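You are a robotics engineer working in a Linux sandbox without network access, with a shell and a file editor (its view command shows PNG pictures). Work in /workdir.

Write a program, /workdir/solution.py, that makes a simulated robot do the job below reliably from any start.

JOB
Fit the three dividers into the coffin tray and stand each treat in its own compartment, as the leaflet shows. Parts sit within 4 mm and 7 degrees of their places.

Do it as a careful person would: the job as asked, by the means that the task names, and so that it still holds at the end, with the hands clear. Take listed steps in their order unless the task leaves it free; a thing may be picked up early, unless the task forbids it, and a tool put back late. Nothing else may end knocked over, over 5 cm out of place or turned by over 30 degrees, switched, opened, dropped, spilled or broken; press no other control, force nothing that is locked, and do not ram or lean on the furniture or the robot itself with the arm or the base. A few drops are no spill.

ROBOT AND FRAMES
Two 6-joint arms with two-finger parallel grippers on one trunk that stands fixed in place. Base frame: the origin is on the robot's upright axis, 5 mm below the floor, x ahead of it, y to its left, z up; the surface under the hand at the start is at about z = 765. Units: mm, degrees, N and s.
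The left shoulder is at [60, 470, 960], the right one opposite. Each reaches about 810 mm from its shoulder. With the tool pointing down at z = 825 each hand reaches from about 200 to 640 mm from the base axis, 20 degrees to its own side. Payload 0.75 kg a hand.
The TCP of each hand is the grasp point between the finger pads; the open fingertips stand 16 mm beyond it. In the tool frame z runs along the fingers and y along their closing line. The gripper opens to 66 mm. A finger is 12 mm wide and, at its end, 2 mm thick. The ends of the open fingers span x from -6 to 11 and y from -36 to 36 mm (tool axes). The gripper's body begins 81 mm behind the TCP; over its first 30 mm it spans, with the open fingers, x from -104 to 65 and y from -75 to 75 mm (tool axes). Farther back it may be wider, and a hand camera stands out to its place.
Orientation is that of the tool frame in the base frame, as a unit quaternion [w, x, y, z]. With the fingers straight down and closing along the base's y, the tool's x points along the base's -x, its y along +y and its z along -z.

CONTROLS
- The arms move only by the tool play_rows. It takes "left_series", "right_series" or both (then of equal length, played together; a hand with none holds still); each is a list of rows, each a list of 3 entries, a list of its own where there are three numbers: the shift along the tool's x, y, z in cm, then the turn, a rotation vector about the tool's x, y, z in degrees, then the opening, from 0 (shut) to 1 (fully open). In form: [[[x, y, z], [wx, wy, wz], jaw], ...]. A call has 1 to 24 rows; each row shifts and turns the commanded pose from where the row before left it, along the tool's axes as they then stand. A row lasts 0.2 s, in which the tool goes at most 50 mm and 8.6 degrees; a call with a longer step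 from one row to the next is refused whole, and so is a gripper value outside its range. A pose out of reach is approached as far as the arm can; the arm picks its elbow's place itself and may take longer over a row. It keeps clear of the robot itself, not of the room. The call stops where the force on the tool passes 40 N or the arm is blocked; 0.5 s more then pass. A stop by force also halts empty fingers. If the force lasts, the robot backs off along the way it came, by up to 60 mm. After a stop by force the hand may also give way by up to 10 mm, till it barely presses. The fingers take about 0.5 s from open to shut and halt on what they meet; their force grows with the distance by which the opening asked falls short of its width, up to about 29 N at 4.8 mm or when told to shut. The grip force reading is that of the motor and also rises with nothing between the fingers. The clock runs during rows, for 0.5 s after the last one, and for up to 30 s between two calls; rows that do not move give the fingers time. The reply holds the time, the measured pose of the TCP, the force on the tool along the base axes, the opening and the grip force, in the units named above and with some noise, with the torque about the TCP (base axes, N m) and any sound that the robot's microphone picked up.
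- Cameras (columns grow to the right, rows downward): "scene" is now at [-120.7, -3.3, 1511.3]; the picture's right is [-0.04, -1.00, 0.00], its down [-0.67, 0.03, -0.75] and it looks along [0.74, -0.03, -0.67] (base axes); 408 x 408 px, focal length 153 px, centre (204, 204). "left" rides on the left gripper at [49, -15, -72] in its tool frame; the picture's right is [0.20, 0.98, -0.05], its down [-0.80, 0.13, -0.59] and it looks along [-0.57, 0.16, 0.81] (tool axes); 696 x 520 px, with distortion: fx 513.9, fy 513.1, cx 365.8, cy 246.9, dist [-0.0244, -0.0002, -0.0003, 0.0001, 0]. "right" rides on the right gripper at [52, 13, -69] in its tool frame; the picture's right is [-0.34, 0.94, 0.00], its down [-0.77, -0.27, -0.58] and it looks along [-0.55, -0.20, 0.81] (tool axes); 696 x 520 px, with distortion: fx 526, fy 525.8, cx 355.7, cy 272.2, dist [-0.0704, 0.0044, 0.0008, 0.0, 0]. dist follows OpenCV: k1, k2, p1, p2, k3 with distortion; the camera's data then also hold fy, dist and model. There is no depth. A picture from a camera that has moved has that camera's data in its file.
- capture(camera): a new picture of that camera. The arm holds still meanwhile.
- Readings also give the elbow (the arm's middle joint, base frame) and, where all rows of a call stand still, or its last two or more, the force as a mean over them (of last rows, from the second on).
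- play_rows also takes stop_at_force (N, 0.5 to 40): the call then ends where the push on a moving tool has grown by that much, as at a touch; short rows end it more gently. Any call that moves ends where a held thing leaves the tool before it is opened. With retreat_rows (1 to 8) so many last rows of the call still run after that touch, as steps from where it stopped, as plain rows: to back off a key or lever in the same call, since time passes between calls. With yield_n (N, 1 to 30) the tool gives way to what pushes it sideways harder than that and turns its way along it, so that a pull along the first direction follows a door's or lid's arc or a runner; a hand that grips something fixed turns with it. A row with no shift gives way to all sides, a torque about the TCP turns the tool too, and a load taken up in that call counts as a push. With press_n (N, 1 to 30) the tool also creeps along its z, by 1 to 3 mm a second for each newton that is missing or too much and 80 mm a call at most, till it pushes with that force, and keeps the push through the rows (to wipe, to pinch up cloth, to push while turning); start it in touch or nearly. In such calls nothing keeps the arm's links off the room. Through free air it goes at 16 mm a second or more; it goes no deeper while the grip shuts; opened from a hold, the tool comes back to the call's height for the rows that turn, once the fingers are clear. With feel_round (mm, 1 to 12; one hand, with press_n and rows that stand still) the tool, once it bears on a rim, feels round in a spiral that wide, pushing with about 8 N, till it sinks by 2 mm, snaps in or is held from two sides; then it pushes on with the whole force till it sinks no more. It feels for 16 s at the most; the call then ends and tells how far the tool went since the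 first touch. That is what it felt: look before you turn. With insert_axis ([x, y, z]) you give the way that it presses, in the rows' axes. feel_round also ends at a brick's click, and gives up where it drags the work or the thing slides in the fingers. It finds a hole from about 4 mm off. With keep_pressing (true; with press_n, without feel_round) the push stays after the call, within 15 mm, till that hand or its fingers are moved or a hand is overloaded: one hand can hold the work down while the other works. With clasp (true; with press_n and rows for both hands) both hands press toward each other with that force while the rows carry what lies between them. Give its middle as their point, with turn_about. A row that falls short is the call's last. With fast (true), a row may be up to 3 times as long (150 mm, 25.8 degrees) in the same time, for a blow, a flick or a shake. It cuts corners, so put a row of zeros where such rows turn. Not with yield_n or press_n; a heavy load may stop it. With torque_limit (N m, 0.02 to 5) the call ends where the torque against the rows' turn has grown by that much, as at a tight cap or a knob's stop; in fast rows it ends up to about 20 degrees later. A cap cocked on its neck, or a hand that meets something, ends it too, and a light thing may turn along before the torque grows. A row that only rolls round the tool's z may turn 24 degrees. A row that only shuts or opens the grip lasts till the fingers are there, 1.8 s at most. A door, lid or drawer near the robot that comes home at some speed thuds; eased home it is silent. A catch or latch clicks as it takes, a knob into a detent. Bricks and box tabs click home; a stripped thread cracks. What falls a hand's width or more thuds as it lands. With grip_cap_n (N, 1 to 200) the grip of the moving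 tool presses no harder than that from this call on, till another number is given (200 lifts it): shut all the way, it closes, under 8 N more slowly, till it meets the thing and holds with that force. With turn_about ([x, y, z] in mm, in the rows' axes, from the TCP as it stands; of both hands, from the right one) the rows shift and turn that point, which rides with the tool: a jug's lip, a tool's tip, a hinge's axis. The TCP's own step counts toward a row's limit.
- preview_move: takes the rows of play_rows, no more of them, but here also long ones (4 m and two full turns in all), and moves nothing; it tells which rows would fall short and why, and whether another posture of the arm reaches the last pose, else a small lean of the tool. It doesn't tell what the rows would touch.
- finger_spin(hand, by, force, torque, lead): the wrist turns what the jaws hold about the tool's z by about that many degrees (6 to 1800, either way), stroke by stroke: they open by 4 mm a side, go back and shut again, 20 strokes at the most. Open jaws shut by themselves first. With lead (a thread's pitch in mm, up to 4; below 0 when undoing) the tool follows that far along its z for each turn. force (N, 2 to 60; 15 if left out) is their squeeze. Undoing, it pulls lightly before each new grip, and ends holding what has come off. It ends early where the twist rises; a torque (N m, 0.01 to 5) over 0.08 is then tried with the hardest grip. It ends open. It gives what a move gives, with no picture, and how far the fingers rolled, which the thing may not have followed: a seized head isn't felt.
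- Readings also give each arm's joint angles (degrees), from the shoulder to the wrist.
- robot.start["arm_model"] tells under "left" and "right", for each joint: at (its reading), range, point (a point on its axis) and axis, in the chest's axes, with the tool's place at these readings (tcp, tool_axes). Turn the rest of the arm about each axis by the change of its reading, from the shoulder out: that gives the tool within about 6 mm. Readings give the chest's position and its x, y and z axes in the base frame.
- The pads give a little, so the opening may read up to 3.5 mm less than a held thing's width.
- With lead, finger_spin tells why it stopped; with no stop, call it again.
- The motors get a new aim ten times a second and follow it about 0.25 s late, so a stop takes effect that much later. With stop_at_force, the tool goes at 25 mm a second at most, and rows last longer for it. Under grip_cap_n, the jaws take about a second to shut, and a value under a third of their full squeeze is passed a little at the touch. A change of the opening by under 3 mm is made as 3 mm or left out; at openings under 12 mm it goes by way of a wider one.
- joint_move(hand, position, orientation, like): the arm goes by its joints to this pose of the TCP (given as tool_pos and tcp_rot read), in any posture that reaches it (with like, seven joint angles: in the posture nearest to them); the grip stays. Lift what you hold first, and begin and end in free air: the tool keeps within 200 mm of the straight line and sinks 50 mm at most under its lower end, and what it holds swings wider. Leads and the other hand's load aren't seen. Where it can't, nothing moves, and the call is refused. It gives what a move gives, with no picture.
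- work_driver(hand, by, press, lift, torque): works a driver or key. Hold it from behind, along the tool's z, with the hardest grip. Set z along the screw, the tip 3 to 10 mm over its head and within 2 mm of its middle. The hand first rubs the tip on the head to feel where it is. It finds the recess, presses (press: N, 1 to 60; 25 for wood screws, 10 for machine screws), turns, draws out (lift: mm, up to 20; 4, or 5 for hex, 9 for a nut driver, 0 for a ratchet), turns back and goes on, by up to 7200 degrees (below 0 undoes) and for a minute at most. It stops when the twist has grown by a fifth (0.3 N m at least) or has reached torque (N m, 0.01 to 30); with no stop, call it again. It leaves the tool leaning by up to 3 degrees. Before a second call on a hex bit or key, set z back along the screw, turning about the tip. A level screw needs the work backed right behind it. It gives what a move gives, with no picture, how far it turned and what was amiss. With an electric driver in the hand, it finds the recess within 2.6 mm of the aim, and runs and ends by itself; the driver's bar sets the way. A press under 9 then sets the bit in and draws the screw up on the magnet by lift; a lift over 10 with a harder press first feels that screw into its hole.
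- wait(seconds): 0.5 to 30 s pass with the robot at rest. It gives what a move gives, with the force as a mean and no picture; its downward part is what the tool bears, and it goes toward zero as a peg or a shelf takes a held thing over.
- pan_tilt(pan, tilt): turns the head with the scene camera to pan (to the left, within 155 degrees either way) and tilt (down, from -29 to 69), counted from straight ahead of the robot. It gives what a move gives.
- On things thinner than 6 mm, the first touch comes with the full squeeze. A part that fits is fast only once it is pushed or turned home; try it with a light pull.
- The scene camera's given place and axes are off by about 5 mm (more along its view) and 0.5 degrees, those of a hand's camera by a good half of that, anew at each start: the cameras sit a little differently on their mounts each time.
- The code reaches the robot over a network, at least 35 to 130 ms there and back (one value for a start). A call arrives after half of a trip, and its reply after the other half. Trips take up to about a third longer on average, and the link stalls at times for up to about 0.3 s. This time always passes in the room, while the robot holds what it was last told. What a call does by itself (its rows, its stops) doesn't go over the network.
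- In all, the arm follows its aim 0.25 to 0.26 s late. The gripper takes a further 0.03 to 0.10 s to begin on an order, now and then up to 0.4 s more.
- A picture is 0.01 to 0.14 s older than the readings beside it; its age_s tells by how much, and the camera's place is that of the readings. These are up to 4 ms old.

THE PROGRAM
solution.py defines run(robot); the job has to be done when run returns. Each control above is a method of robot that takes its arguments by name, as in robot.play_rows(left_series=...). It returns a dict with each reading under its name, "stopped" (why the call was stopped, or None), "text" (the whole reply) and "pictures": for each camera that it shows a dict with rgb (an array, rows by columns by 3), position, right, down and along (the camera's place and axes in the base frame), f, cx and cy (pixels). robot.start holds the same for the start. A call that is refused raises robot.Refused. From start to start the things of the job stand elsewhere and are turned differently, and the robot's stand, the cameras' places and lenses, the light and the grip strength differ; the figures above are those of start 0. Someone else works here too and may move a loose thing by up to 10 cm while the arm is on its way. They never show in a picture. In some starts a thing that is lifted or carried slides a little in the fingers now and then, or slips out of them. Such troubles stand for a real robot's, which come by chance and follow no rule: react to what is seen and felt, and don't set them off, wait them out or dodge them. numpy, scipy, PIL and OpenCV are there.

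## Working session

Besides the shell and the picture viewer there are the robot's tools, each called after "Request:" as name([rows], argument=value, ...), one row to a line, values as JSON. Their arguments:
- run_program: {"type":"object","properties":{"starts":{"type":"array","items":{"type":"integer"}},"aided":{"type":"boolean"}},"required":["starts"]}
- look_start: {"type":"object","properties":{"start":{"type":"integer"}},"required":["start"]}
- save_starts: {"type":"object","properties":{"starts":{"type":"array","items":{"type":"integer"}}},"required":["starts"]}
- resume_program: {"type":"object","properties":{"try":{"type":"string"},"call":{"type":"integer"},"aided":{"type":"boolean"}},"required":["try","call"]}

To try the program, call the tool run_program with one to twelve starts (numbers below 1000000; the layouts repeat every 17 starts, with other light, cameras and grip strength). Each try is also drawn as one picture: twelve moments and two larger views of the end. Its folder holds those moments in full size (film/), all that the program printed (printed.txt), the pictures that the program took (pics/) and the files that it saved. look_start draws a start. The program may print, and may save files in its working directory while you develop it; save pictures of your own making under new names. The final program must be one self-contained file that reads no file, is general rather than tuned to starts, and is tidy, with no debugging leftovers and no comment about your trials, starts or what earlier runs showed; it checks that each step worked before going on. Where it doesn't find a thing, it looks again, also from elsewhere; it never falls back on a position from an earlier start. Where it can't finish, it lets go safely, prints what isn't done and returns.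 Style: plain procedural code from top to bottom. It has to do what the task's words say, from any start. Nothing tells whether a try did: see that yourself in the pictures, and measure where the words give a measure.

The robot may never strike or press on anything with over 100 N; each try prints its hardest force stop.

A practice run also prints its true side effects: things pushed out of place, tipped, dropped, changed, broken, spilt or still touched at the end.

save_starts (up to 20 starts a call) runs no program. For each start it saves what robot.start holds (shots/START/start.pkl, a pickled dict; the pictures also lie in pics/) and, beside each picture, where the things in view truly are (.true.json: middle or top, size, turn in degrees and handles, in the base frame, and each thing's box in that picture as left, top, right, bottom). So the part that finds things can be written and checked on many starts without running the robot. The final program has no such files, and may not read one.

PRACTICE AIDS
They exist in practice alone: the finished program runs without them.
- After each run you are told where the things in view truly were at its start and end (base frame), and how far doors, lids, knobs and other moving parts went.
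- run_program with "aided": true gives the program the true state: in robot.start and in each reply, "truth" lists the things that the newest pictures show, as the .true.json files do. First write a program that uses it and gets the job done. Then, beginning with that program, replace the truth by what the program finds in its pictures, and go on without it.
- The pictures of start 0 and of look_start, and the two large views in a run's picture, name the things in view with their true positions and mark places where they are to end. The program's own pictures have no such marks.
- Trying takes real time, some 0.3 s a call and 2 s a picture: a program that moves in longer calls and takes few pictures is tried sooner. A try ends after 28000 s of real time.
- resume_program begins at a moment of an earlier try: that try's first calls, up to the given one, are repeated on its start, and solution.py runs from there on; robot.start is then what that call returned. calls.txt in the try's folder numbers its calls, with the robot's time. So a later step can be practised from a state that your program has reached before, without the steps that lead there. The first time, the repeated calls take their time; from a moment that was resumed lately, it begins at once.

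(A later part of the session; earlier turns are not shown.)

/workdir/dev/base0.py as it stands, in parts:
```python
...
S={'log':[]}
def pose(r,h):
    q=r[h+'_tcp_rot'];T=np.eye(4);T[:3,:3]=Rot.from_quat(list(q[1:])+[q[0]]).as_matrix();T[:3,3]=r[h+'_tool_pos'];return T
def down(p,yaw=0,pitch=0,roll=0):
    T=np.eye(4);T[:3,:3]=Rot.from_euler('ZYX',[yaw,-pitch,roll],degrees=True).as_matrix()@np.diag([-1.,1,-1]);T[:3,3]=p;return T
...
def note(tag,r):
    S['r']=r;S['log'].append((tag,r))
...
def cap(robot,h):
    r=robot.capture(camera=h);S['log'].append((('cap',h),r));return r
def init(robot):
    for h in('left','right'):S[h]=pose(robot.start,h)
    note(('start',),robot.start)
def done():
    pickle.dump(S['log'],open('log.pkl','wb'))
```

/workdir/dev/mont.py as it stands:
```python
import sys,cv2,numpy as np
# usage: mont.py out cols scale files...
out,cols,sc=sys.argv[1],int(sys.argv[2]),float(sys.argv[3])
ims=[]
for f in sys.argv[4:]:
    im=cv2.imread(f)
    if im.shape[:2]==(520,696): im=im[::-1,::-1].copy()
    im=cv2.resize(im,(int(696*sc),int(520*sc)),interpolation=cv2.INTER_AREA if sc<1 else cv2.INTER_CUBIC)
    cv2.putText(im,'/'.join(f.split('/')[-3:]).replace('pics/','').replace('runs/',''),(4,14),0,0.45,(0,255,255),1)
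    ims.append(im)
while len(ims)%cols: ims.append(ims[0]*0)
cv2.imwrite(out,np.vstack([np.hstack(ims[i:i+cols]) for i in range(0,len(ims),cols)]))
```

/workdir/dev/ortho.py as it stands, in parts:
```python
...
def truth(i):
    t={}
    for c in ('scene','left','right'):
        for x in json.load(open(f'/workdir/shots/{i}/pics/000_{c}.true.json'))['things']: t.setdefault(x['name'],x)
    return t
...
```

View /workdir/v/a.png

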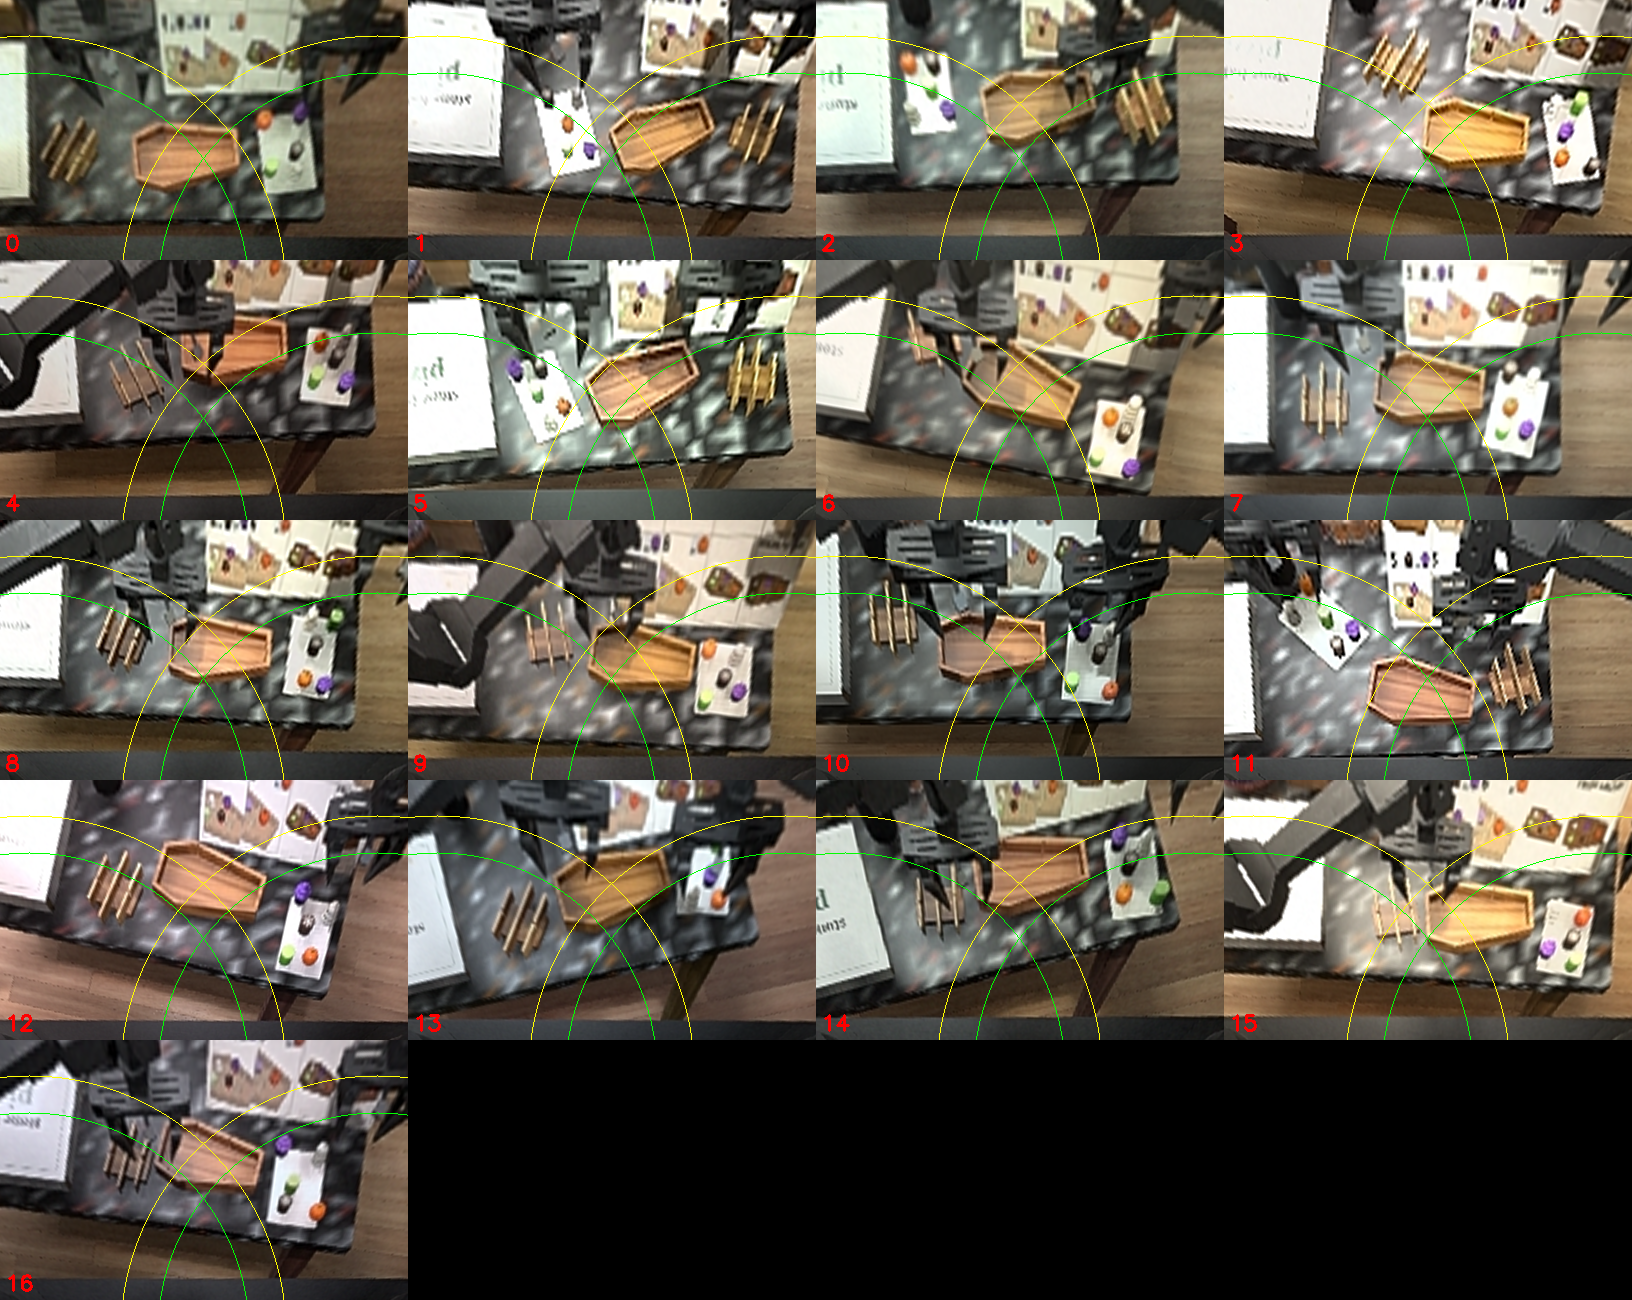

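```bash
cd /workdir; cat > dev/kin0.py <<'EOF'
SIDE={'left':-1,'right':1}
def rx(a): c,s=np.cos(a),np.sin(a);return np.array([[1,0,0],[0,c,-s],[0,s,c]])
def ry(a): c,s=np.cos(a),np.sin(a);return np.array([[c,0,s],[0,1,0],[-s,0,c]])
def rz(a): c,s=np.cos(a),np.sin(a);return np.array([[c,-s,0],[s,c,0],[0,0,1]])
def fk(h,q):
    R=rz(q[0])@ry(q[1]);p=np.array([60,-470*SIDE[h],960.])+R@[60,0,300];R=R@ry(q[2]);p=p+R[:,2]*300
    R=R@rz(q[3])@ry(q[4])@rz(q[5]);T=np.eye(4);T[:3,:3]=R;T[:3,3]=p+R[:,2]*199.7;return T
def ik(h,T):
    w=T[:3,3]-199.7*T[:3,2]-[60,-470*SIDE[h],960];d=np.linalg.norm(w);a=np.hypot(60,300);b=300;e=np.arctan2(60,300)
    if d>a+b: return None
    q0=np.arctan2(w[1],w[0]);q1=np.arctan2(np.hypot(*w[:2]),w[2])-np.arccos((a*a+d*d-b*b)/(2*a*d))-e;q2=np.arccos((d*d-a*a-b*b)/(2*a*b))+e
    M=(rz(q0)@ry(q1+q2)).T@T[:3,:3]
    return np.array([q0,q1,q2,np.arctan2(M[1,2],M[0,2]),np.arccos(M[2,2]),np.arctan2(M[2,1],-M[2,0])])
def joints(r,h):
    s=SIDE[h];return np.radians(np.delete(r[h+'_joint angles'],2)*[s,1,1,s,1,s])
def jac(h,q):
    T=fk(h,q);J=np.zeros((6,6))
    for i in range(6):
        U=fk(h,q+1e-6*np.eye(6)[i]);J[:3,i]=(U[:3,3]-T[:3,3])*1e6;J[3:,i]=Rot.from_matrix(U[:3,:3]@T[:3,:3].T).as_rotvec()*1e6
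    return J
EOF
cat dev/base0.py dev/kin0.py - > /tmp/a.py <<'EOF'
L=pickle.load(open('runs/003_start0/log.pkl','rb'))
for tag,r in L:
    if tag[0]=='go' and tag[1]=='left':
        h=tag[1];q=joints(r,h);M=pose(r,h);qc=ik(h,tag[2]);qm=ik(h,M)
        tau=jac(h,q).T@np.r_[np.array(r[h+'_ft_force'])/1000,r[h+'_torque']]
        print(tag[2][:3,3],'fk',fk(h,q)[:3,3]-M[:3,3],'qm-qc',np.degrees(qm-qc),'tau',tau, 'qm',np.degrees(qm))
EOF
python3 /tmp/a.py; cat runs/003_start0/calls.txt | head -5 | cut -c1-300
```

```text
[350. 380. 980.] fk [ 0.06 -0.16  0.1 ] qm-qc [ 0.29  0.32  0.18 -0.63 -0.37  0.06] tau [ 0.03 -0.12 -1.3  -0.06 -0.75 -0.07] qm [-16.95  -7.96 115.08  -0.63  73.01  -2.18]
[400. 370. 880.] fk [ 0.31 -0.17 -0.22] qm-qc [-0.44 -0.39  0.85 -0.71 -0.14 -0.22] tau [-0.22  0.6   1.93 -0.13  0.99 -0.04] qm [-16.83   8.48 115.92  -0.71  55.92  12.39]
[380. 300. 860.] fk [ 0.86 -0.05 -0.18] qm-qc [ 0.31 -0.5   0.64 -0.88  0.03  1.02] tau [0.49 0.12 1.43 0.27 0.9  0.08] qm [-27.67  11.84 115.29  -0.88  53.04 -87.96]
[450. 420. 860.] fk [ 0.48  0.46 -0.09] qm-qc [-0.44 -0.28  0.73 -1.06 -0.26  0.08] tau [ 0.31  0.21  1.61 -0.01  0.95 -0.11] qm [ -7.75  16.82 108.    -1.06  55.36 111.77]
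[409. 160. 900.] fk [ 0.41 -0.21  0.53] qm-qc [-0.07 -0.59  1.18 -0.36 -0.36  0.62] tau [-0.2   0.24  1.71 -0.09  1.15  0.02] qm [-41.69  25.38  85.45  -0.36  69.41  43.01]
[380.  60. 900.] fk [-0.24 -0.19 -0.46] qm-qc [ 0.22 -0.13  0.05  0.11  0.42  0.58] tau [-0.18  0.22  1.94 -0.07  1.54  0.06] qm [-51.81  36.53  65.93   0.11  77.89 -57.45]
[380.  61. 900.] fk [-0.25 -0.35 -0.15] qm-qc [ 0.19  0.04 -0.29  0.04  0.5   0.34] tau [0.21 0.21 0.88 0.03 0.71 0.04] qm [-51.77  36.53  65.9    0.04  77.83 -57.62]
[380.  62. 900.] fk [-0.24 -0.33 -0.15] qm-qc [ 0.08  0.25 -0.66  0.14  0.59  0.21] tau [ 0.02 -0.24 -0.24 -0.04 -0.05  0.01] qm [-51.81  36.56  65.85   0.14  77.78 -57.68]
[380.  63. 900.] fk [-0.09 -0.31 -0.36] qm-qc [ 0.03  0.4  -0.87  0.07  0.56  0.17] tau [-0.44 -0.84 -1.51 -0.24 -0.86  0.02] qm [-51.8   36.53  65.95   0.07  77.61 -57.66]
[380.  64. 900.] fk [-0.19 -0.34 -0.31] qm-qc [-0.04  0.55 -0.62  0.11  0.42  0.09] tau [ 0.08 -0.97 -1.84 -0.01 -1.07 -0.02] qm [-51.8   36.51  66.5    0.11  77.34 -57.67]
[380.  65. 900.] fk [-0.35 -0.41 -0.13] qm-qc [-0.05  0.76 -0.66 -0.02  0.47  0.11] tau [-0.01 -0.29 -1.54 -0.02 -1.15  0.01] qm [-51.74  36.55  66.77  -0.02  77.26 -57.58]
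[380.  66. 900.] fk [ 0.   -0.62  0.15] qm-qc [-0.13  0.86 -0.59 -0.02  0.29  0.02] tau [-0.25 -0.41 -1.87 -0.15 -1.37 -0.01] qm [-51.75  36.48  67.14  -0.02  76.95 -57.59]
[380.  67. 900.] fk [ 0.04 -0.68  0.33] qm-qc [-0.22  1.07 -0.61  0.02  0.37  0.05] tau [-0.11 -0.51 -2.05 -0.08 -1.47 -0.01] qm [-51.77  36.51  67.42   0.02  76.89 -57.5 ]
[380.  68. 900.] fk [-0.11 -0.31 -0.19] qm-qc [-0.32  1.29 -0.81  0.09  0.43 -0.19] tau [ 0.11 -0.35 -2.03 -0.05 -1.54 -0.03] qm [-51.8   36.57  67.52   0.09  76.83 -57.67]
[380.  67. 900.] fk [ 0.09 -0.51  0.11] qm-qc [-0.26  1.08 -0.37  0.09  0.21 -0.13] tau [ 0.11  0.18 -0.8   0.01 -0.78  0.01] qm [-51.81  36.52  67.66   0.09  76.74 -57.67]
[380.  66. 900.] fk [ 0.09 -0.51  0.11] qm-qc [-0.15  0.96 -0.16 -0.    0.18  0.  ] tau [ 0.02 -0.21 -1.07 -0.03 -0.84  0.  ] qm [-51.77  36.57  67.57  -0.    76.84 -57.62]
[380.  65. 900.] fk [-0.25 -0.29 -0.17] qm-qc [-0.09  0.82  0.03  0.04  0.39  0.18] tau [ 0.05  1.19  1.2  -0.02  0.42 -0.01] qm [-51.77  36.61  67.46   0.04  77.18 -57.51]
[380.  64. 900.] fk [-0.21 -0.53 -0.05] qm-qc [-0.01  0.64 -0.02  0.06  0.46  0.24] tau [0.42 1.49 2.08 0.14 1.03 0.02] qm [-51.77  36.6   67.1    0.06  77.38 -57.52]
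[380.  63. 900.] fk [-0.12 -0.5  -0.35] qm-qc [0.06 0.32 0.38 0.02 0.13 0.21] tau [-0.26  1.17  1.95 -0.09  1.09  0.03] qm [-51.76  36.45  67.19   0.02  77.18 -57.61]
[380.  62. 900.] fk [ 0.02 -0.67 -0.12] qm-qc [0.11 0.17 0.19 0.08 0.15 0.24] tau [0.14 0.51 1.94 0.08 1.39 0.04] qm [-51.79  36.48  66.69   0.08  77.34 -57.65]
[380.  61. 900.] fk [-0.2  -0.5  -0.11] qm-qc [ 0.22  0.03  0.44 -0.02  0.1   0.38] tau [-0.77  1.33  2.41 -0.29  1.39  0.03] qm [-51.74  36.51  66.63  -0.02  77.43 -57.58]
[380.  60. 900.] fk [ 0.42 -0.31 -0.08] qm-qc [ 0.21 -0.17  0.4   0.01  0.18  0.36] tau [0.35 0.83 2.   0.14 1.29 0.08] qm [-51.82  36.49  66.27   0.01  77.65 -57.67]
[380.  59. 900.] fk [ 0.16 -0.59  0.16] qm-qc [ 0.18 -0.22  0.31  0.11  0.25  0.32] tau [0.03 0.38 2.11 0.04 1.6  0.07] qm [-51.91  36.62  65.88   0.11  77.85 -57.78]
[380.  58. 900.] fk [ 0.06 -0.49  0.06] qm-qc [ 0.25 -0.37  0.56  0.11  0.15  0.38] tau [-0.29  1.19  2.46 -0.12  1.51  0.06] qm [-51.91  36.64  65.81   0.11  77.89 -57.78]
[380.  60. 900.] fk [ 0.2  -0.52 -0.15] qm-qc [ 0.15 -0.09  0.02  0.    0.07  0.42] tau [0.23 0.29 0.9  0.04 0.6  0.01] qm [-51.88  36.57  65.9    0.    77.53 -57.61]
1 1.4 s play_rows
2 1.4 s capture
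3 3.4 s play_rows
4 4.7 s play_rows
5 4.7 s capture
```

```bash
cd /workdir; cat > dev/mv0.py <<'EOF'
D0=np.diag([-1.,1,-1])
def ok(h,T):
    q=ik(h,T)
    if q is None: return False
    d=np.degrees(q);return d[1]<68 and 24<d[2]<150 and 15<d[4]<120 and abs(d[5])<168
def path(h,A,B,mm=35,deg=7):
    def par(T):
        e=Rot.from_matrix(T[:3,:3]@D0).as_euler('ZYX');w=T[:3,3]-199.7*T[:3,2];b=np.arctan2(w[1]+470*SIDE[h],w[0]-60)
        e[0]=b+(e[0]-b+np.pi)%(2*np.pi)-np.pi
        return np.r_[w[:2],T[2,3],e]
    a,b=par(A),par(B)
    n=int(np.ceil(max(np.linalg.norm(B[:3,3]-A[:3,3])/mm,np.linalg.norm((b-a)[:3])/mm,np.degrees(np.abs(b-a)[3:].sum())/deg,1e-3)))
    out=[]
    for i in range(1,n+1):
        v=a+(b-a)*i/n;T=np.eye(4);T[:3,:3]=Rot.from_euler('ZYX',v[3:]).as_matrix()@D0;T[:2,3]=v[:2]+199.7*T[:2,2];T[2,3]=v[2];out.append(T)
    return out
def play(robot,h,Ts,jaw=1,**kw):
    rs=[];A=S[h]
    for B in Ts:
        rs.append([(A[:3,:3].T@(B[:3,3]-A[:3,3])/10).tolist(),np.degrees(Rot.from_matrix(A[:3,:3].T@B[:3,:3]).as_rotvec()).tolist(),jaw]);A=B
    for i in range(0,len(rs),24):
        r=robot.play_rows(**{h+'_series':rs[i:i+24]},**kw)
        for k in r:
            if 'reach' in k or (k=='stopped' and r[k]): print('!!',k,r[k])
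    S[h]=A.copy();note(('go',h,A.copy()),r);return r
def mv(robot,h,T,jaw=1,mm=35,deg=7,**kw):
    return play(robot,h,path(h,S[h],T,mm,deg),jaw,**kw)
def park(robot,h): mv(robot,h,down([300,-400*SIDE[h],1000],20*SIDE[h]))
def things(r): return {t['name']:t for t in r['truth']}
EOF
cat dev/base0.py dev/kin0.py dev/mv0.py - > solution.py <<'EOF'
def run(robot):
    init(robot);rng=np.random.default_rng(1)
    cam={}
    for h in SIDE:
        p=robot.start['pictures'][h];cam[h]=S[h][:3,:3].T@(p['position']-S[h][:3,3])
    for h in SIDE: park(robot,h)
    note(('pt',),robot.pan_tilt(pan=0,tilt=50))
    t=things(robot.start);t.update(things(cap(robot,'scene')))
    z0=t['coffin tray']['foot_top_z'][0]
    for h in SIDE:
        for name,n in(('coffin tray',12),('middle divider',7),('white serving slab',7)):
            if name not in t: name='cobweb brownie'
            c=np.array(t[name]['centre'])
            if name!='coffin tray' and (c[1]-t['coffin tray']['centre'][1])*SIDE[h]>0: continue
            for k in range(n):
                for tr in range(2000):
                    T=down([0,0,0],SIDE[h]*rng.uniform(-20,110),rng.uniform(-30,30),rng.uniform(-15,15))
                    d=T[:3,:3]@(np.array([8,0,16])-cam[h]);d/=np.linalg.norm(d)
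                    T[:3,3]=c+np.r_[rng.uniform(-30,30,2),0]-d*(340-200*k/(n-1)+tr*.05)-T[:3,:3]@cam[h]
                    if ok(h,T) and T[2,3]>z0+95 and T[0,3]>260 and T[0,3]<c[0]+20: break
                else: continue
                mv(robot,h,T);cap(robot,h)
        park(robot,h)
    done()
EOF
```

```text
(no output)
```

Request:
run_program(starts=[0,1,3,6,14], aided=true)

```text
start 0: the program ran to its end; ended at 111 s after 82 calls; force stops 0; side effects: none; picture: runs/004_start0/film.png
truly, at the start (base frame, mm): coffin tray middle [409.0, 60.0, 782.0], turned -84.0 degrees; long cross divider middle [399.0, 330.0, 786.0], turned 151.0 degrees; short cross divider middle [440.0, 403.0, 786.0], turned 151.0 degrees; middle divider middle [420.0, 366.0, 786.0], turned 151.0 degrees; meringue ghost middle [365.0, -226.0, 798.0], turned -66.0 degrees; lime marshmallow middle [371.0, -160.0, 791.0], turned -81.0 degrees; mini cupcake middle [508.0, -235.0, 797.0], turned 86.0 degrees; cobweb brownie middle [416.0, -225.0, 788.0], turned -94.0 degrees; pumpkin cake middle [494.0, -142.0, 793.0], turned 84.0 degrees; white serving slab middle [425.0, -205.0, 769.0], turned -83.0 degrees; divider holder middle [420.0, 366.0, 772.0], turned -119.0 degrees; sweets board leaflet middle [681.0, -83.0, 892.0], turned -89.0 degrees
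truly, at the end (base frame, mm): coffin tray middle [409.0, 60.0, 782.0], turned -84.0 degrees; long cross divider middle [399.0, 330.0, 786.0], turned 151.0 degrees; short cross divider middle [440.0, 403.0, 786.0], turned 151.0 degrees; middle divider middle [420.0, 366.0, 786.0], turned 151.0 degrees; meringue ghost middle [365.0, -226.0, 798.0], turned -66.0 degrees; lime marshmallow middle [371.0, -160.0, 791.0], turned -81.0 degrees; mini cupcake middle [508.0, -235.0, 797.0], turned 86.0 degrees; cobweb brownie middle [416.0, -225.0, 788.0], turned -94.0 degrees; pumpkin cake middle [494.0, -142.0, 793.0], turned 84.0 degrees; divider holder middle [420.0, 366.0, 772.0], turned -119.0 degrees; white serving slab middle [425.0, -205.0, 769.0], turned -83.0 degrees; pizza box lid middle [491.0, 657.0, 804.0], turned to -0.0 degrees (shut 0.0, open 125.0); pizza box middle [474.0, 656.0, 785.0], turned 92.0 degrees; flask cap middle [708.0, 391.0, 986.0], turned 79.0 degrees; black flask middle [708.0, 391.0, 879.0], turned 79.0 degrees
truly, parts that move: pizza box lid turns from 0 (shut) to 125 (open) degrees: -0 at the start, -0 to -0 on the way, -0 at the end; straw box flap turns from 0 (shut) to 88 (open) degrees: 0 at the start, 0 to 0 on the way, 0 at the end

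start 1: the program ran to its end; ended at 112 s after 82 calls; force stops 0; side effects: none; picture: runs/004_start1/film.png
truly, at the start (base frame, mm): coffin tray middle [468.0, -138.0, 774.0], turned -69.0 degrees; long cross divider middle [469.0, -422.0, 778.0], turned 160.0 degrees; short cross divider middle [485.0, -343.0, 778.0], turned 160.0 degrees; middle divider middle [471.0, -380.0, 778.0], turned 160.0 degrees; meringue ghost middle [553.0, 84.0, 790.0], turned -81.0 degrees; lime marshmallow middle [424.0, 108.0, 784.0], turned 169.0 degrees; mini cupcake middle [420.0, 50.0, 789.0], turned -84.0 degrees; cobweb brownie middle [554.0, 158.0, 781.0], turned -71.0 degrees; pumpkin cake middle [488.0, 108.0, 786.0], turned 17.0 degrees; white serving slab middle [481.0, 110.0, 762.0], turned -77.0 degrees; divider holder middle [471.0, -380.0, 765.0], turned -110.0 degrees; sweets board leaflet middle [730.0, -299.0, 891.0], turned -94.0 degrees
truly, at the end (base frame, mm): coffin tray middle [468.0, -138.0, 774.0], turned -69.0 degrees; long cross divider middle [469.0, -422.0, 778.0], turned 160.0 degrees; short cross divider middle [485.0, -343.0, 778.0], turned 160.0 degrees; middle divider middle [471.0, -380.0, 778.0], turned 160.0 degrees; meringue ghost middle [553.0, 84.0, 790.0], turned -81.0 degrees; lime marshmallow middle [424.0, 108.0, 784.0], turned 169.0 degrees; mini cupcake middle [420.0, 50.0, 789.0], turned -84.0 degrees; cobweb brownie middle [554.0, 158.0, 781.0], turned -71.0 degrees; pumpkin cake middle [488.0, 108.0, 786.0], turned 17.0 degrees; divider holder middle [471.0, -380.0, 765.0], turned -110.0 degrees; pizza box lid middle [598.0, 453.0, 796.0], turned to -0.0 degrees (shut 0.0, open 125.0); pizza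 box middle [582.0, 454.0, 778.0], turned 87.0 degrees; white serving slab middle [481.0, 110.0, 762.0], turned -77.0 degrees
truly, parts that move: pizza box lid turns from 0 (shut) to 125 (open) degrees: -0 at the start, -0 to -0 on the way, -0 at the end; straw box flap turns from 0 (shut) to 88 (open) degrees: 0 at the start, 0 to 0 on the way, 0 at the end

start 3: the program ran to its end; ended at 106 s after 82 calls; force stops 0; side effects: none; picture: runs/004_start3/film.png
truly, at the start (base frame, mm): coffin tray middle [460.0, -126.0, 780.0], turned -95.0 degrees; long cross divider middle [624.0, 35.0, 784.0], turned 150.0 degrees; short cross divider middle [663.0, 133.0, 778.0], turned 149.0 degrees; middle divider middle [645.0, 71.0, 784.0], turned 150.0 degrees; meringue ghost middle [530.0, -330.0, 796.0], turned -145.0 degrees; lime marshmallow middle [535.0, -393.0, 789.0], turned -179.0 degrees; mini cupcake middle [462.0, -359.0, 795.0], turned 137.0 degrees; cobweb brownie middle [376.0, -429.0, 786.0], turned 123.0 degrees; pumpkin cake middle [399.0, -350.0, 791.0], turned -114.0 degrees; white serving slab middle [459.0, -385.0, 767.0], turned -82.0 degrees; pizza box lid middle [664.0, 449.0, 801.0], turned to -0.0 degrees (shut 0.0, open 125.0); pizza box middle [647.0, 451.0, 783.0], turned 82.0 degrees; sweets board leaflet middle [714.0, -315.0, 893.0], turned -96.0 degrees
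truly, at the end (base frame, mm): coffin tray middle [460.0, -126.0, 780.0], turned -95.0 degrees; long cross divider middle [624.0, 35.0, 784.0], turned 150.0 degrees; short cross divider middle [663.0, 133.0, 778.0], turned 149.0 degrees; middle divider middle [645.0, 71.0, 784.0], turned 150.0 degrees; meringue ghost middle [530.0, -330.0, 796.0], turned -145.0 degrees; lime marshmallow middle [535.0, -393.0, 789.0], turned -179.0 degrees; mini cupcake middle [462.0, -359.0, 795.0], turned 137.0 degrees; cobweb brownie middle [376.0, -429.0, 786.0], turned 123.0 degrees; pumpkin cake middle [399.0, -350.0, 791.0], turned -114.0 degrees; white serving slab middle [459.0, -385.0, 767.0], turned -82.0 degrees; pizza box lid middle [664.0, 449.0, 801.0], turned to -0.0 degrees (shut 0.0, open 125.0); pizza box middle [647.0, 451.0, 783.0], turned 82.0 degrees; sweets board leaflet middle [714.0, -315.0, 893.0], turned -96.0 degrees
truly, parts that move: pizza box lid turns from 0 (shut) to 125 (open) degrees: -0 at the start, -0 to -0 on the way, -0 at the end; straw box flap turns from 0 (shut) to 88 (open) degrees: 0 at the start, 0 to 0 on the way, 0 at the end

start 6: the program ran to its end; ended at 109 s after 82 calls; force stops 0; side effects: none; picture: runs/004_start6/film.png
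truly, at the start (base frame, mm): coffin tray middle [498.0, -13.0, 771.0], turned -114.0 degrees; long cross divider middle [637.0, 171.0, 776.0], turned -166.0 degrees; short cross divider middle [616.0, 260.0, 776.0], turned -166.0 degrees; middle divider middle [627.0, 215.0, 776.0], turned -166.0 degrees; meringue ghost middle [433.0, -304.0, 788.0], turned 114.0 degrees; lime marshmallow middle [303.0, -208.0, 781.0], turned -155.0 degrees; mini cupcake middle [272.0, -294.0, 787.0], turned 63.0 degrees; cobweb brownie middle [368.0, -282.0, 778.0], turned 34.0 degrees; pumpkin cake middle [409.0, -246.0, 783.0], turned -82.0 degrees; white serving slab middle [363.0, -265.0, 757.0], turned -101.0 degrees; sweets board leaflet middle [683.0, -226.0, 893.0], turned -101.0 degrees; divider holder middle [627.0, 215.0, 761.0], turned -76.0 degrees
truly, at the end (base frame, mm): coffin tray middle [498.0, -13.0, 771.0], turned -114.0 degrees; long cross divider middle [637.0, 171.0, 776.0], turned -166.0 degrees; short cross divider middle [616.0, 260.0, 776.0], turned -166.0 degrees; middle divider middle [627.0, 215.0, 776.0], turned -166.0 degrees; meringue ghost middle [433.0, -304.0, 788.0], turned 114.0 degrees; lime marshmallow middle [303.0, -208.0, 781.0], turned -155.0 degrees; mini cupcake middle [272.0, -294.0, 787.0], turned 63.0 degrees; cobweb brownie middle [368.0, -282.0, 778.0], turned 34.0 degrees; pumpkin cake middle [409.0, -246.0, 783.0], turned -82.0 degrees; white serving slab middle [363.0, -265.0, 757.0], turned -101.0 degrees; pizza box lid middle [650.0, 537.0, 792.0], turned to -0.0 degrees (shut 0.0, open 125.0); pizza box middle [634.0, 540.0, 773.0], turned 80.0 degrees; sweets board leaflet middle [683.0, -226.0, 893.0], turned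 -101.0 degrees; divider holder middle [627.0, 215.0, 761.0], turned -76.0 degrees
truly, parts that move: pizza box lid turns from 0 (shut) to 125 (open) degrees: -0 at the start, -0 to -0 on the way, -0 at the end; straw box flap turns from 0 (shut) to 88 (open) degrees: 0 at the start, 0 to 0 on the way, 0 at the end

start 14: the program ran to its end; ended at 102 s after 82 calls; force stops 0; side effects: none; picture: runs/004_start14/film.png
truly, at the start (base frame, mm): coffin tray middle [574.0, -24.0, 783.0], turned -81.0 degrees; long cross divider middle [503.0, 169.0, 788.0], turned -177.0 degrees; short cross divider middle [484.0, 258.0, 788.0], turned -177.0 degrees; middle divider middle [500.0, 214.0, 788.0], turned -177.0 degrees; meringue ghost middle [637.0, -317.0, 800.0], turned 84.0 degrees; lime marshmallow middle [510.0, -354.0, 793.0], turned -61.0 degrees; mini cupcake middle [650.0, -252.0, 799.0], turned 167.0 degrees; cobweb brownie middle [591.0, -280.0, 790.0], turned 98.0 degrees; pumpkin cake middle [512.0, -265.0, 795.0], turned -127.0 degrees; divider holder middle [500.0, 214.0, 773.0], turned -87.0 degrees; white serving slab middle [574.0, -298.0, 770.0], turned -83.0 degrees
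truly, at the end (base frame, mm): coffin tray middle [574.0, -24.0, 783.0], turned -81.0 degrees; long cross divider middle [503.0, 169.0, 788.0], turned -177.0 degrees; short cross divider middle [484.0, 258.0, 788.0], turned -177.0 degrees; middle divider middle [500.0, 214.0, 788.0], turned -177.0 degrees; meringue ghost middle [637.0, -317.0, 800.0], turned 84.0 degrees; lime marshmallow middle [510.0, -354.0, 793.0], turned -61.0 degrees; mini cupcake middle [650.0, -252.0, 799.0], turned 167.0 degrees; cobweb brownie middle [591.0, -280.0, 790.0], turned 98.0 degrees; pumpkin cake middle [512.0, -265.0, 795.0], turned -127.0 degrees; pizza box lid middle [465.0, 566.0, 804.0], turned to -0.0 degrees (shut 0.0, open 125.0); pizza box middle [450.0, 562.0, 786.0], turned 105.0 degrees; divider holder middle [500.0, 214.0, 773.0], turned -87.0 degrees; white serving slab middle [574.0, -298.0, 770.0], turned -83.0 degrees; flask cap middle [712.0, 367.0, 986.0], turned 108.0 degrees; black flask middle [712.0, 367.0, 880.0], turned 108.0 degrees
truly, parts that move: pizza box lid turns from 0 (shut) to 125 (open) degrees: -0 at the start, -0 to -0 on the way, -0 at the end; straw box flap turns from 0 (shut) to 88 (open) degrees: 0 at the start, 0 to 0 on the way, 0 at the end
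```

```bash
ls /workdir/runs
```

```text
002_start1
003_start0
004_start0
004_start1
004_start14
004_start3
004_start6
```

```bash
cd /workdir
cat dev/base0.py dev/kin0.py - > /tmp/a.py <<'EOF'
L=pickle.load(open('runs/004_start0/log.pkl','rb'))
ps=[r['pictures'][t[1]] for t,r in L if t[0]=='cap' and t[1]!='scene']
ims=[]
for p in (ps[2],ps[21]):
    X,Y=np.meshgrid(np.arange(-170,170,.4),np.arange(110,-110,-.4))
    P=np.stack([X,Y,0*X],-1)@rz(np.radians(-84)).T+[409,60,798]-p['position']
    c=P@np.array([p['right'],p['down'],p['along']]).T
    uv=cv2.projectPoints(c.reshape(-1,3),np.zeros(3),np.zeros(3),np.array([[p['f'],0,p['cx']],[0,p['fy'],p['cy']],[0,0,1]]),p['dist'])[0].reshape(*X.shape,2).astype('f4')
    ims.append(cv2.remap(p['rgb'][...,::-1].copy(),uv,None,cv2.INTER_CUBIC))
cv2.imwrite('v/a.png',np.hstack(ims))
a=cv2.imread('runs/003_start0/pics/033_left.png')[::-1,::-1][180:270,250:370]
b=cv2.imread('runs/003_start0/pics/030_left.png')[::-1,::-1][265:355,150:270]
c=cv2.imread('runs/003_start0/pics/028_left.png')[::-1,::-1][345:435,295:415]
d=cv2.imread('runs/003_start0/pics/028_left.png')[::-1,::-1][400:490,480:600]
e=cv2.imread('runs/003_start0/pics/025_left.png')[::-1,::-1][150:240,170:290]
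f=cv2.imread('runs/003_start0/pics/055_left.png')[::-1,::-1][300:390,270:390]
f=(255*(f/255)**.5).astype('u1')
cv2.imwrite('v/b.png',cv2.resize(np.vstack([np.hstack([a,b,c]),np.hstack([d,e,f])]),None,fx=4,fy=4,interpolation=cv2.INTER_CUBIC))
EOF
python3 /tmp/a.py
```

```text
(no output)
```

View /workdir/v/a.png

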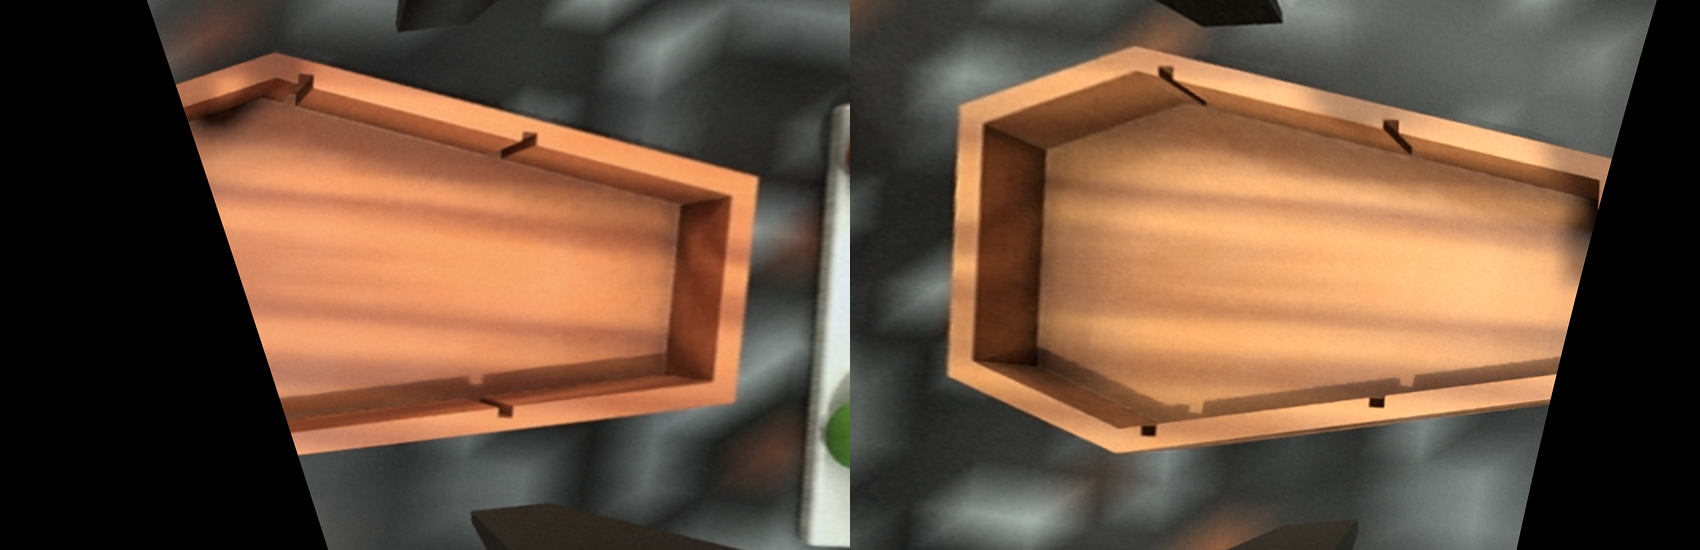

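View /workdir/v/b.png

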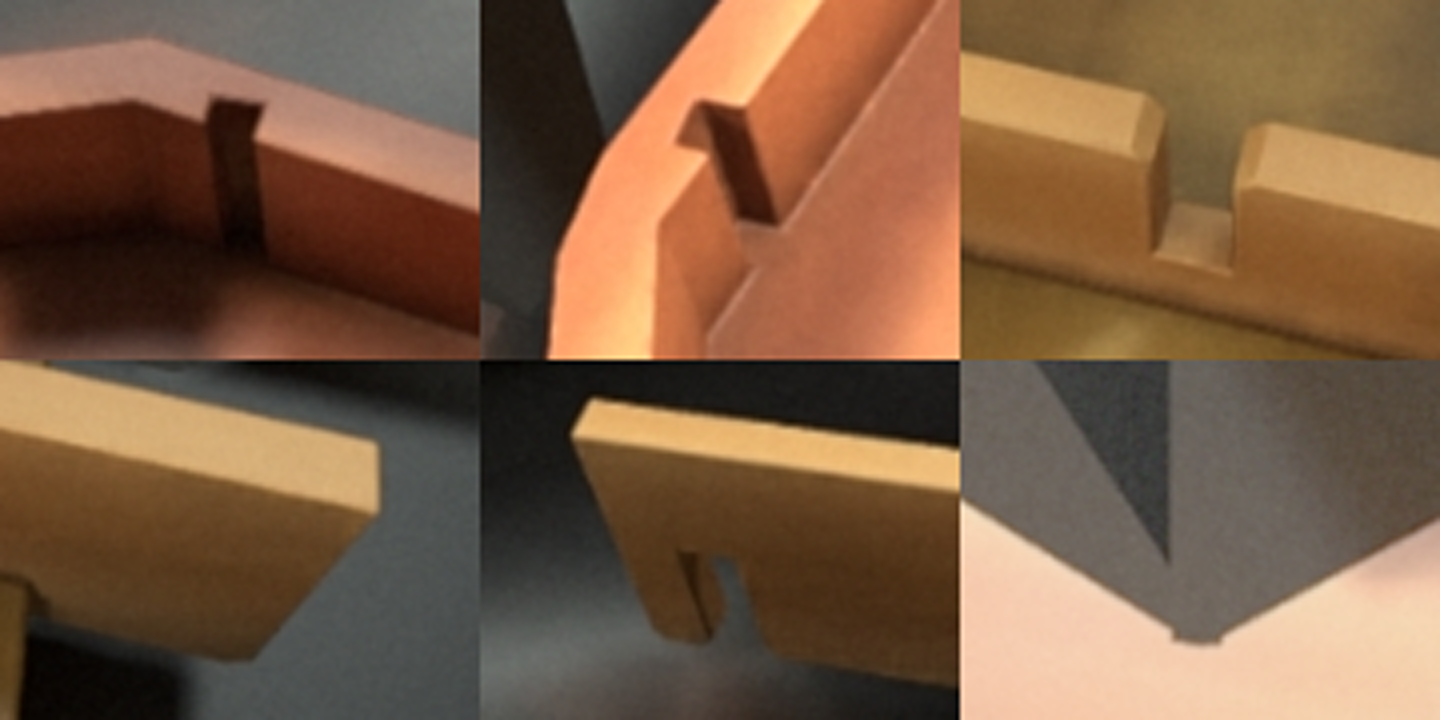

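```bash
cd /workdir; cat dev/base0.py dev/kin0.py dev/mv0.py - > solution.py <<'EOF'
def run(robot):
    init(robot)
    mv(robot,'left',down([370,130,900],0))
    mv(robot,'right',down([560,-90,930],10,35))
    for j in (1,.75,.55,.35,.2,.08,0):
        r=play(robot,'right',[S['right']]*4,j);cap(robot,'right');print(j,r['right_opening'],r['right_finger_force'])
    mv(robot,'right',down([350,-90,930],90,52))
    for y in (0,45,90,-45,-90,-180):
        mv(robot,'left',down([370,130,900],y));cap(robot,'right')
    for y in (-90,0,90):
        mv(robot,'left',down([370,130,900],y),0.08);cap(robot,'right')
    park(robot,'right')
    for h,T in (('left',down([400,90,870],-30,10)),('right',down([410,10,870],50,10))):
        mv(robot,h,T);cap(robot,h)
        note(('go',h,T),robot.wait(seconds=5));cap(robot,h)
        q=ik(h,T);u=np.radians([.5,1,-1,1,-1,1])
        for a in list(np.arange(1,9))+list(np.arange(7,-9,-1))+list(np.arange(-7,9)):
            play(robot,h,[fk(h,q+u*a*.25)]);cap(robot,h)
        for off in (0,.2,.4,-.2):
            play(robot,h,[fk(h,q+u*(off+(-1)**(k//2)*1.6*(1-(k//2)/11))) for k in range(24)]);cap(robot,h)
        park(robot,h)
    done()
EOF
```

```text
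(no output)
```

Request:
run_program(starts=[0], aided=true)

```text
start 0: the program ran to its end; ended at 181 s after 222 calls; force stops 0; side effects: none; picture: runs/005_start0/film.png
truly, at the start (base frame, mm): coffin tray middle [409.0, 60.0, 782.0], turned -84.0 degrees; long cross divider middle [399.0, 330.0, 786.0], turned 151.0 degrees; short cross divider middle [440.0, 403.0, 786.0], turned 151.0 degrees; middle divider middle [420.0, 366.0, 786.0], turned 151.0 degrees; meringue ghost middle [365.0, -226.0, 798.0], turned -66.0 degrees; lime marshmallow middle [371.0, -160.0, 791.0], turned -81.0 degrees; mini cupcake middle [508.0, -235.0, 797.0], turned 86.0 degrees; cobweb brownie middle [416.0, -225.0, 788.0], turned -94.0 degrees; pumpkin cake middle [494.0, -142.0, 793.0], turned 84.0 degrees; white serving slab middle [425.0, -205.0, 769.0], turned -83.0 degrees; divider holder middle [420.0, 366.0, 772.0], turned -119.0 degrees; sweets board leaflet middle [681.0, -83.0, 892.0], turned -89.0 degrees
truly, at the end (base frame, mm): coffin tray middle [409.0, 60.0, 782.0], turned -84.0 degrees; long cross divider middle [399.0, 330.0, 786.0], turned 151.0 degrees; short cross divider middle [440.0, 403.0, 786.0], turned 151.0 degrees; middle divider middle [420.0, 366.0, 786.0], turned 151.0 degrees; meringue ghost middle [365.0, -226.0, 798.0], turned -66.0 degrees; lime marshmallow middle [371.0, -160.0, 791.0], turned -81.0 degrees; mini cupcake middle [508.0, -235.0, 797.0], turned 86.0 degrees; cobweb brownie middle [416.0, -225.0, 788.0], turned -94.0 degrees; pumpkin cake middle [494.0, -142.0, 793.0], turned 84.0 degrees; divider holder middle [420.0, 366.0, 772.0], turned -119.0 degrees; white serving slab middle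 [425.0, -205.0, 769.0], turned -83.0 degrees; pizza box lid middle [491.0, 657.0, 804.0], turned to -0.0 degrees (shut 0.0, open 125.0); pizza box middle [474.0, 656.0, 785.0], turned 92.0 degrees; flask cap middle [708.0, 391.0, 986.0], turned 79.0 degrees; black flask middle [708.0, 391.0, 879.0], turned 79.0 degrees
truly, parts that move: pizza box lid turns from 0 (shut) to 125 (open) degrees: -0 at the start, -0 to -0 on the way, -0 at the end
1 66.0 0.1
0.75 50.0 0.0
0.55 36.0 0.2
0.35 23.0 0.1
0.2 13.0 0.1
0.08 6.0 0.1
0 0.0 22.8
```

```bash
cd /workdir; F=($(ls runs/005_start0/pics/*right.png)); python3 dev/mont.py v/a.png 3 0.8 ${F[1]} ${F[3]} ${F[5]} ${F[8]} ${F[9]} ${F[10]} ${F[12]} ${F[13]} ${F[16]}; python3 -c "
import cv2;a=cv2.imread('v/a.png');cv2.imwrite('v/a.png',(255*(a/255)**.6).astype('u1'))"
```

```text
(no output)
```

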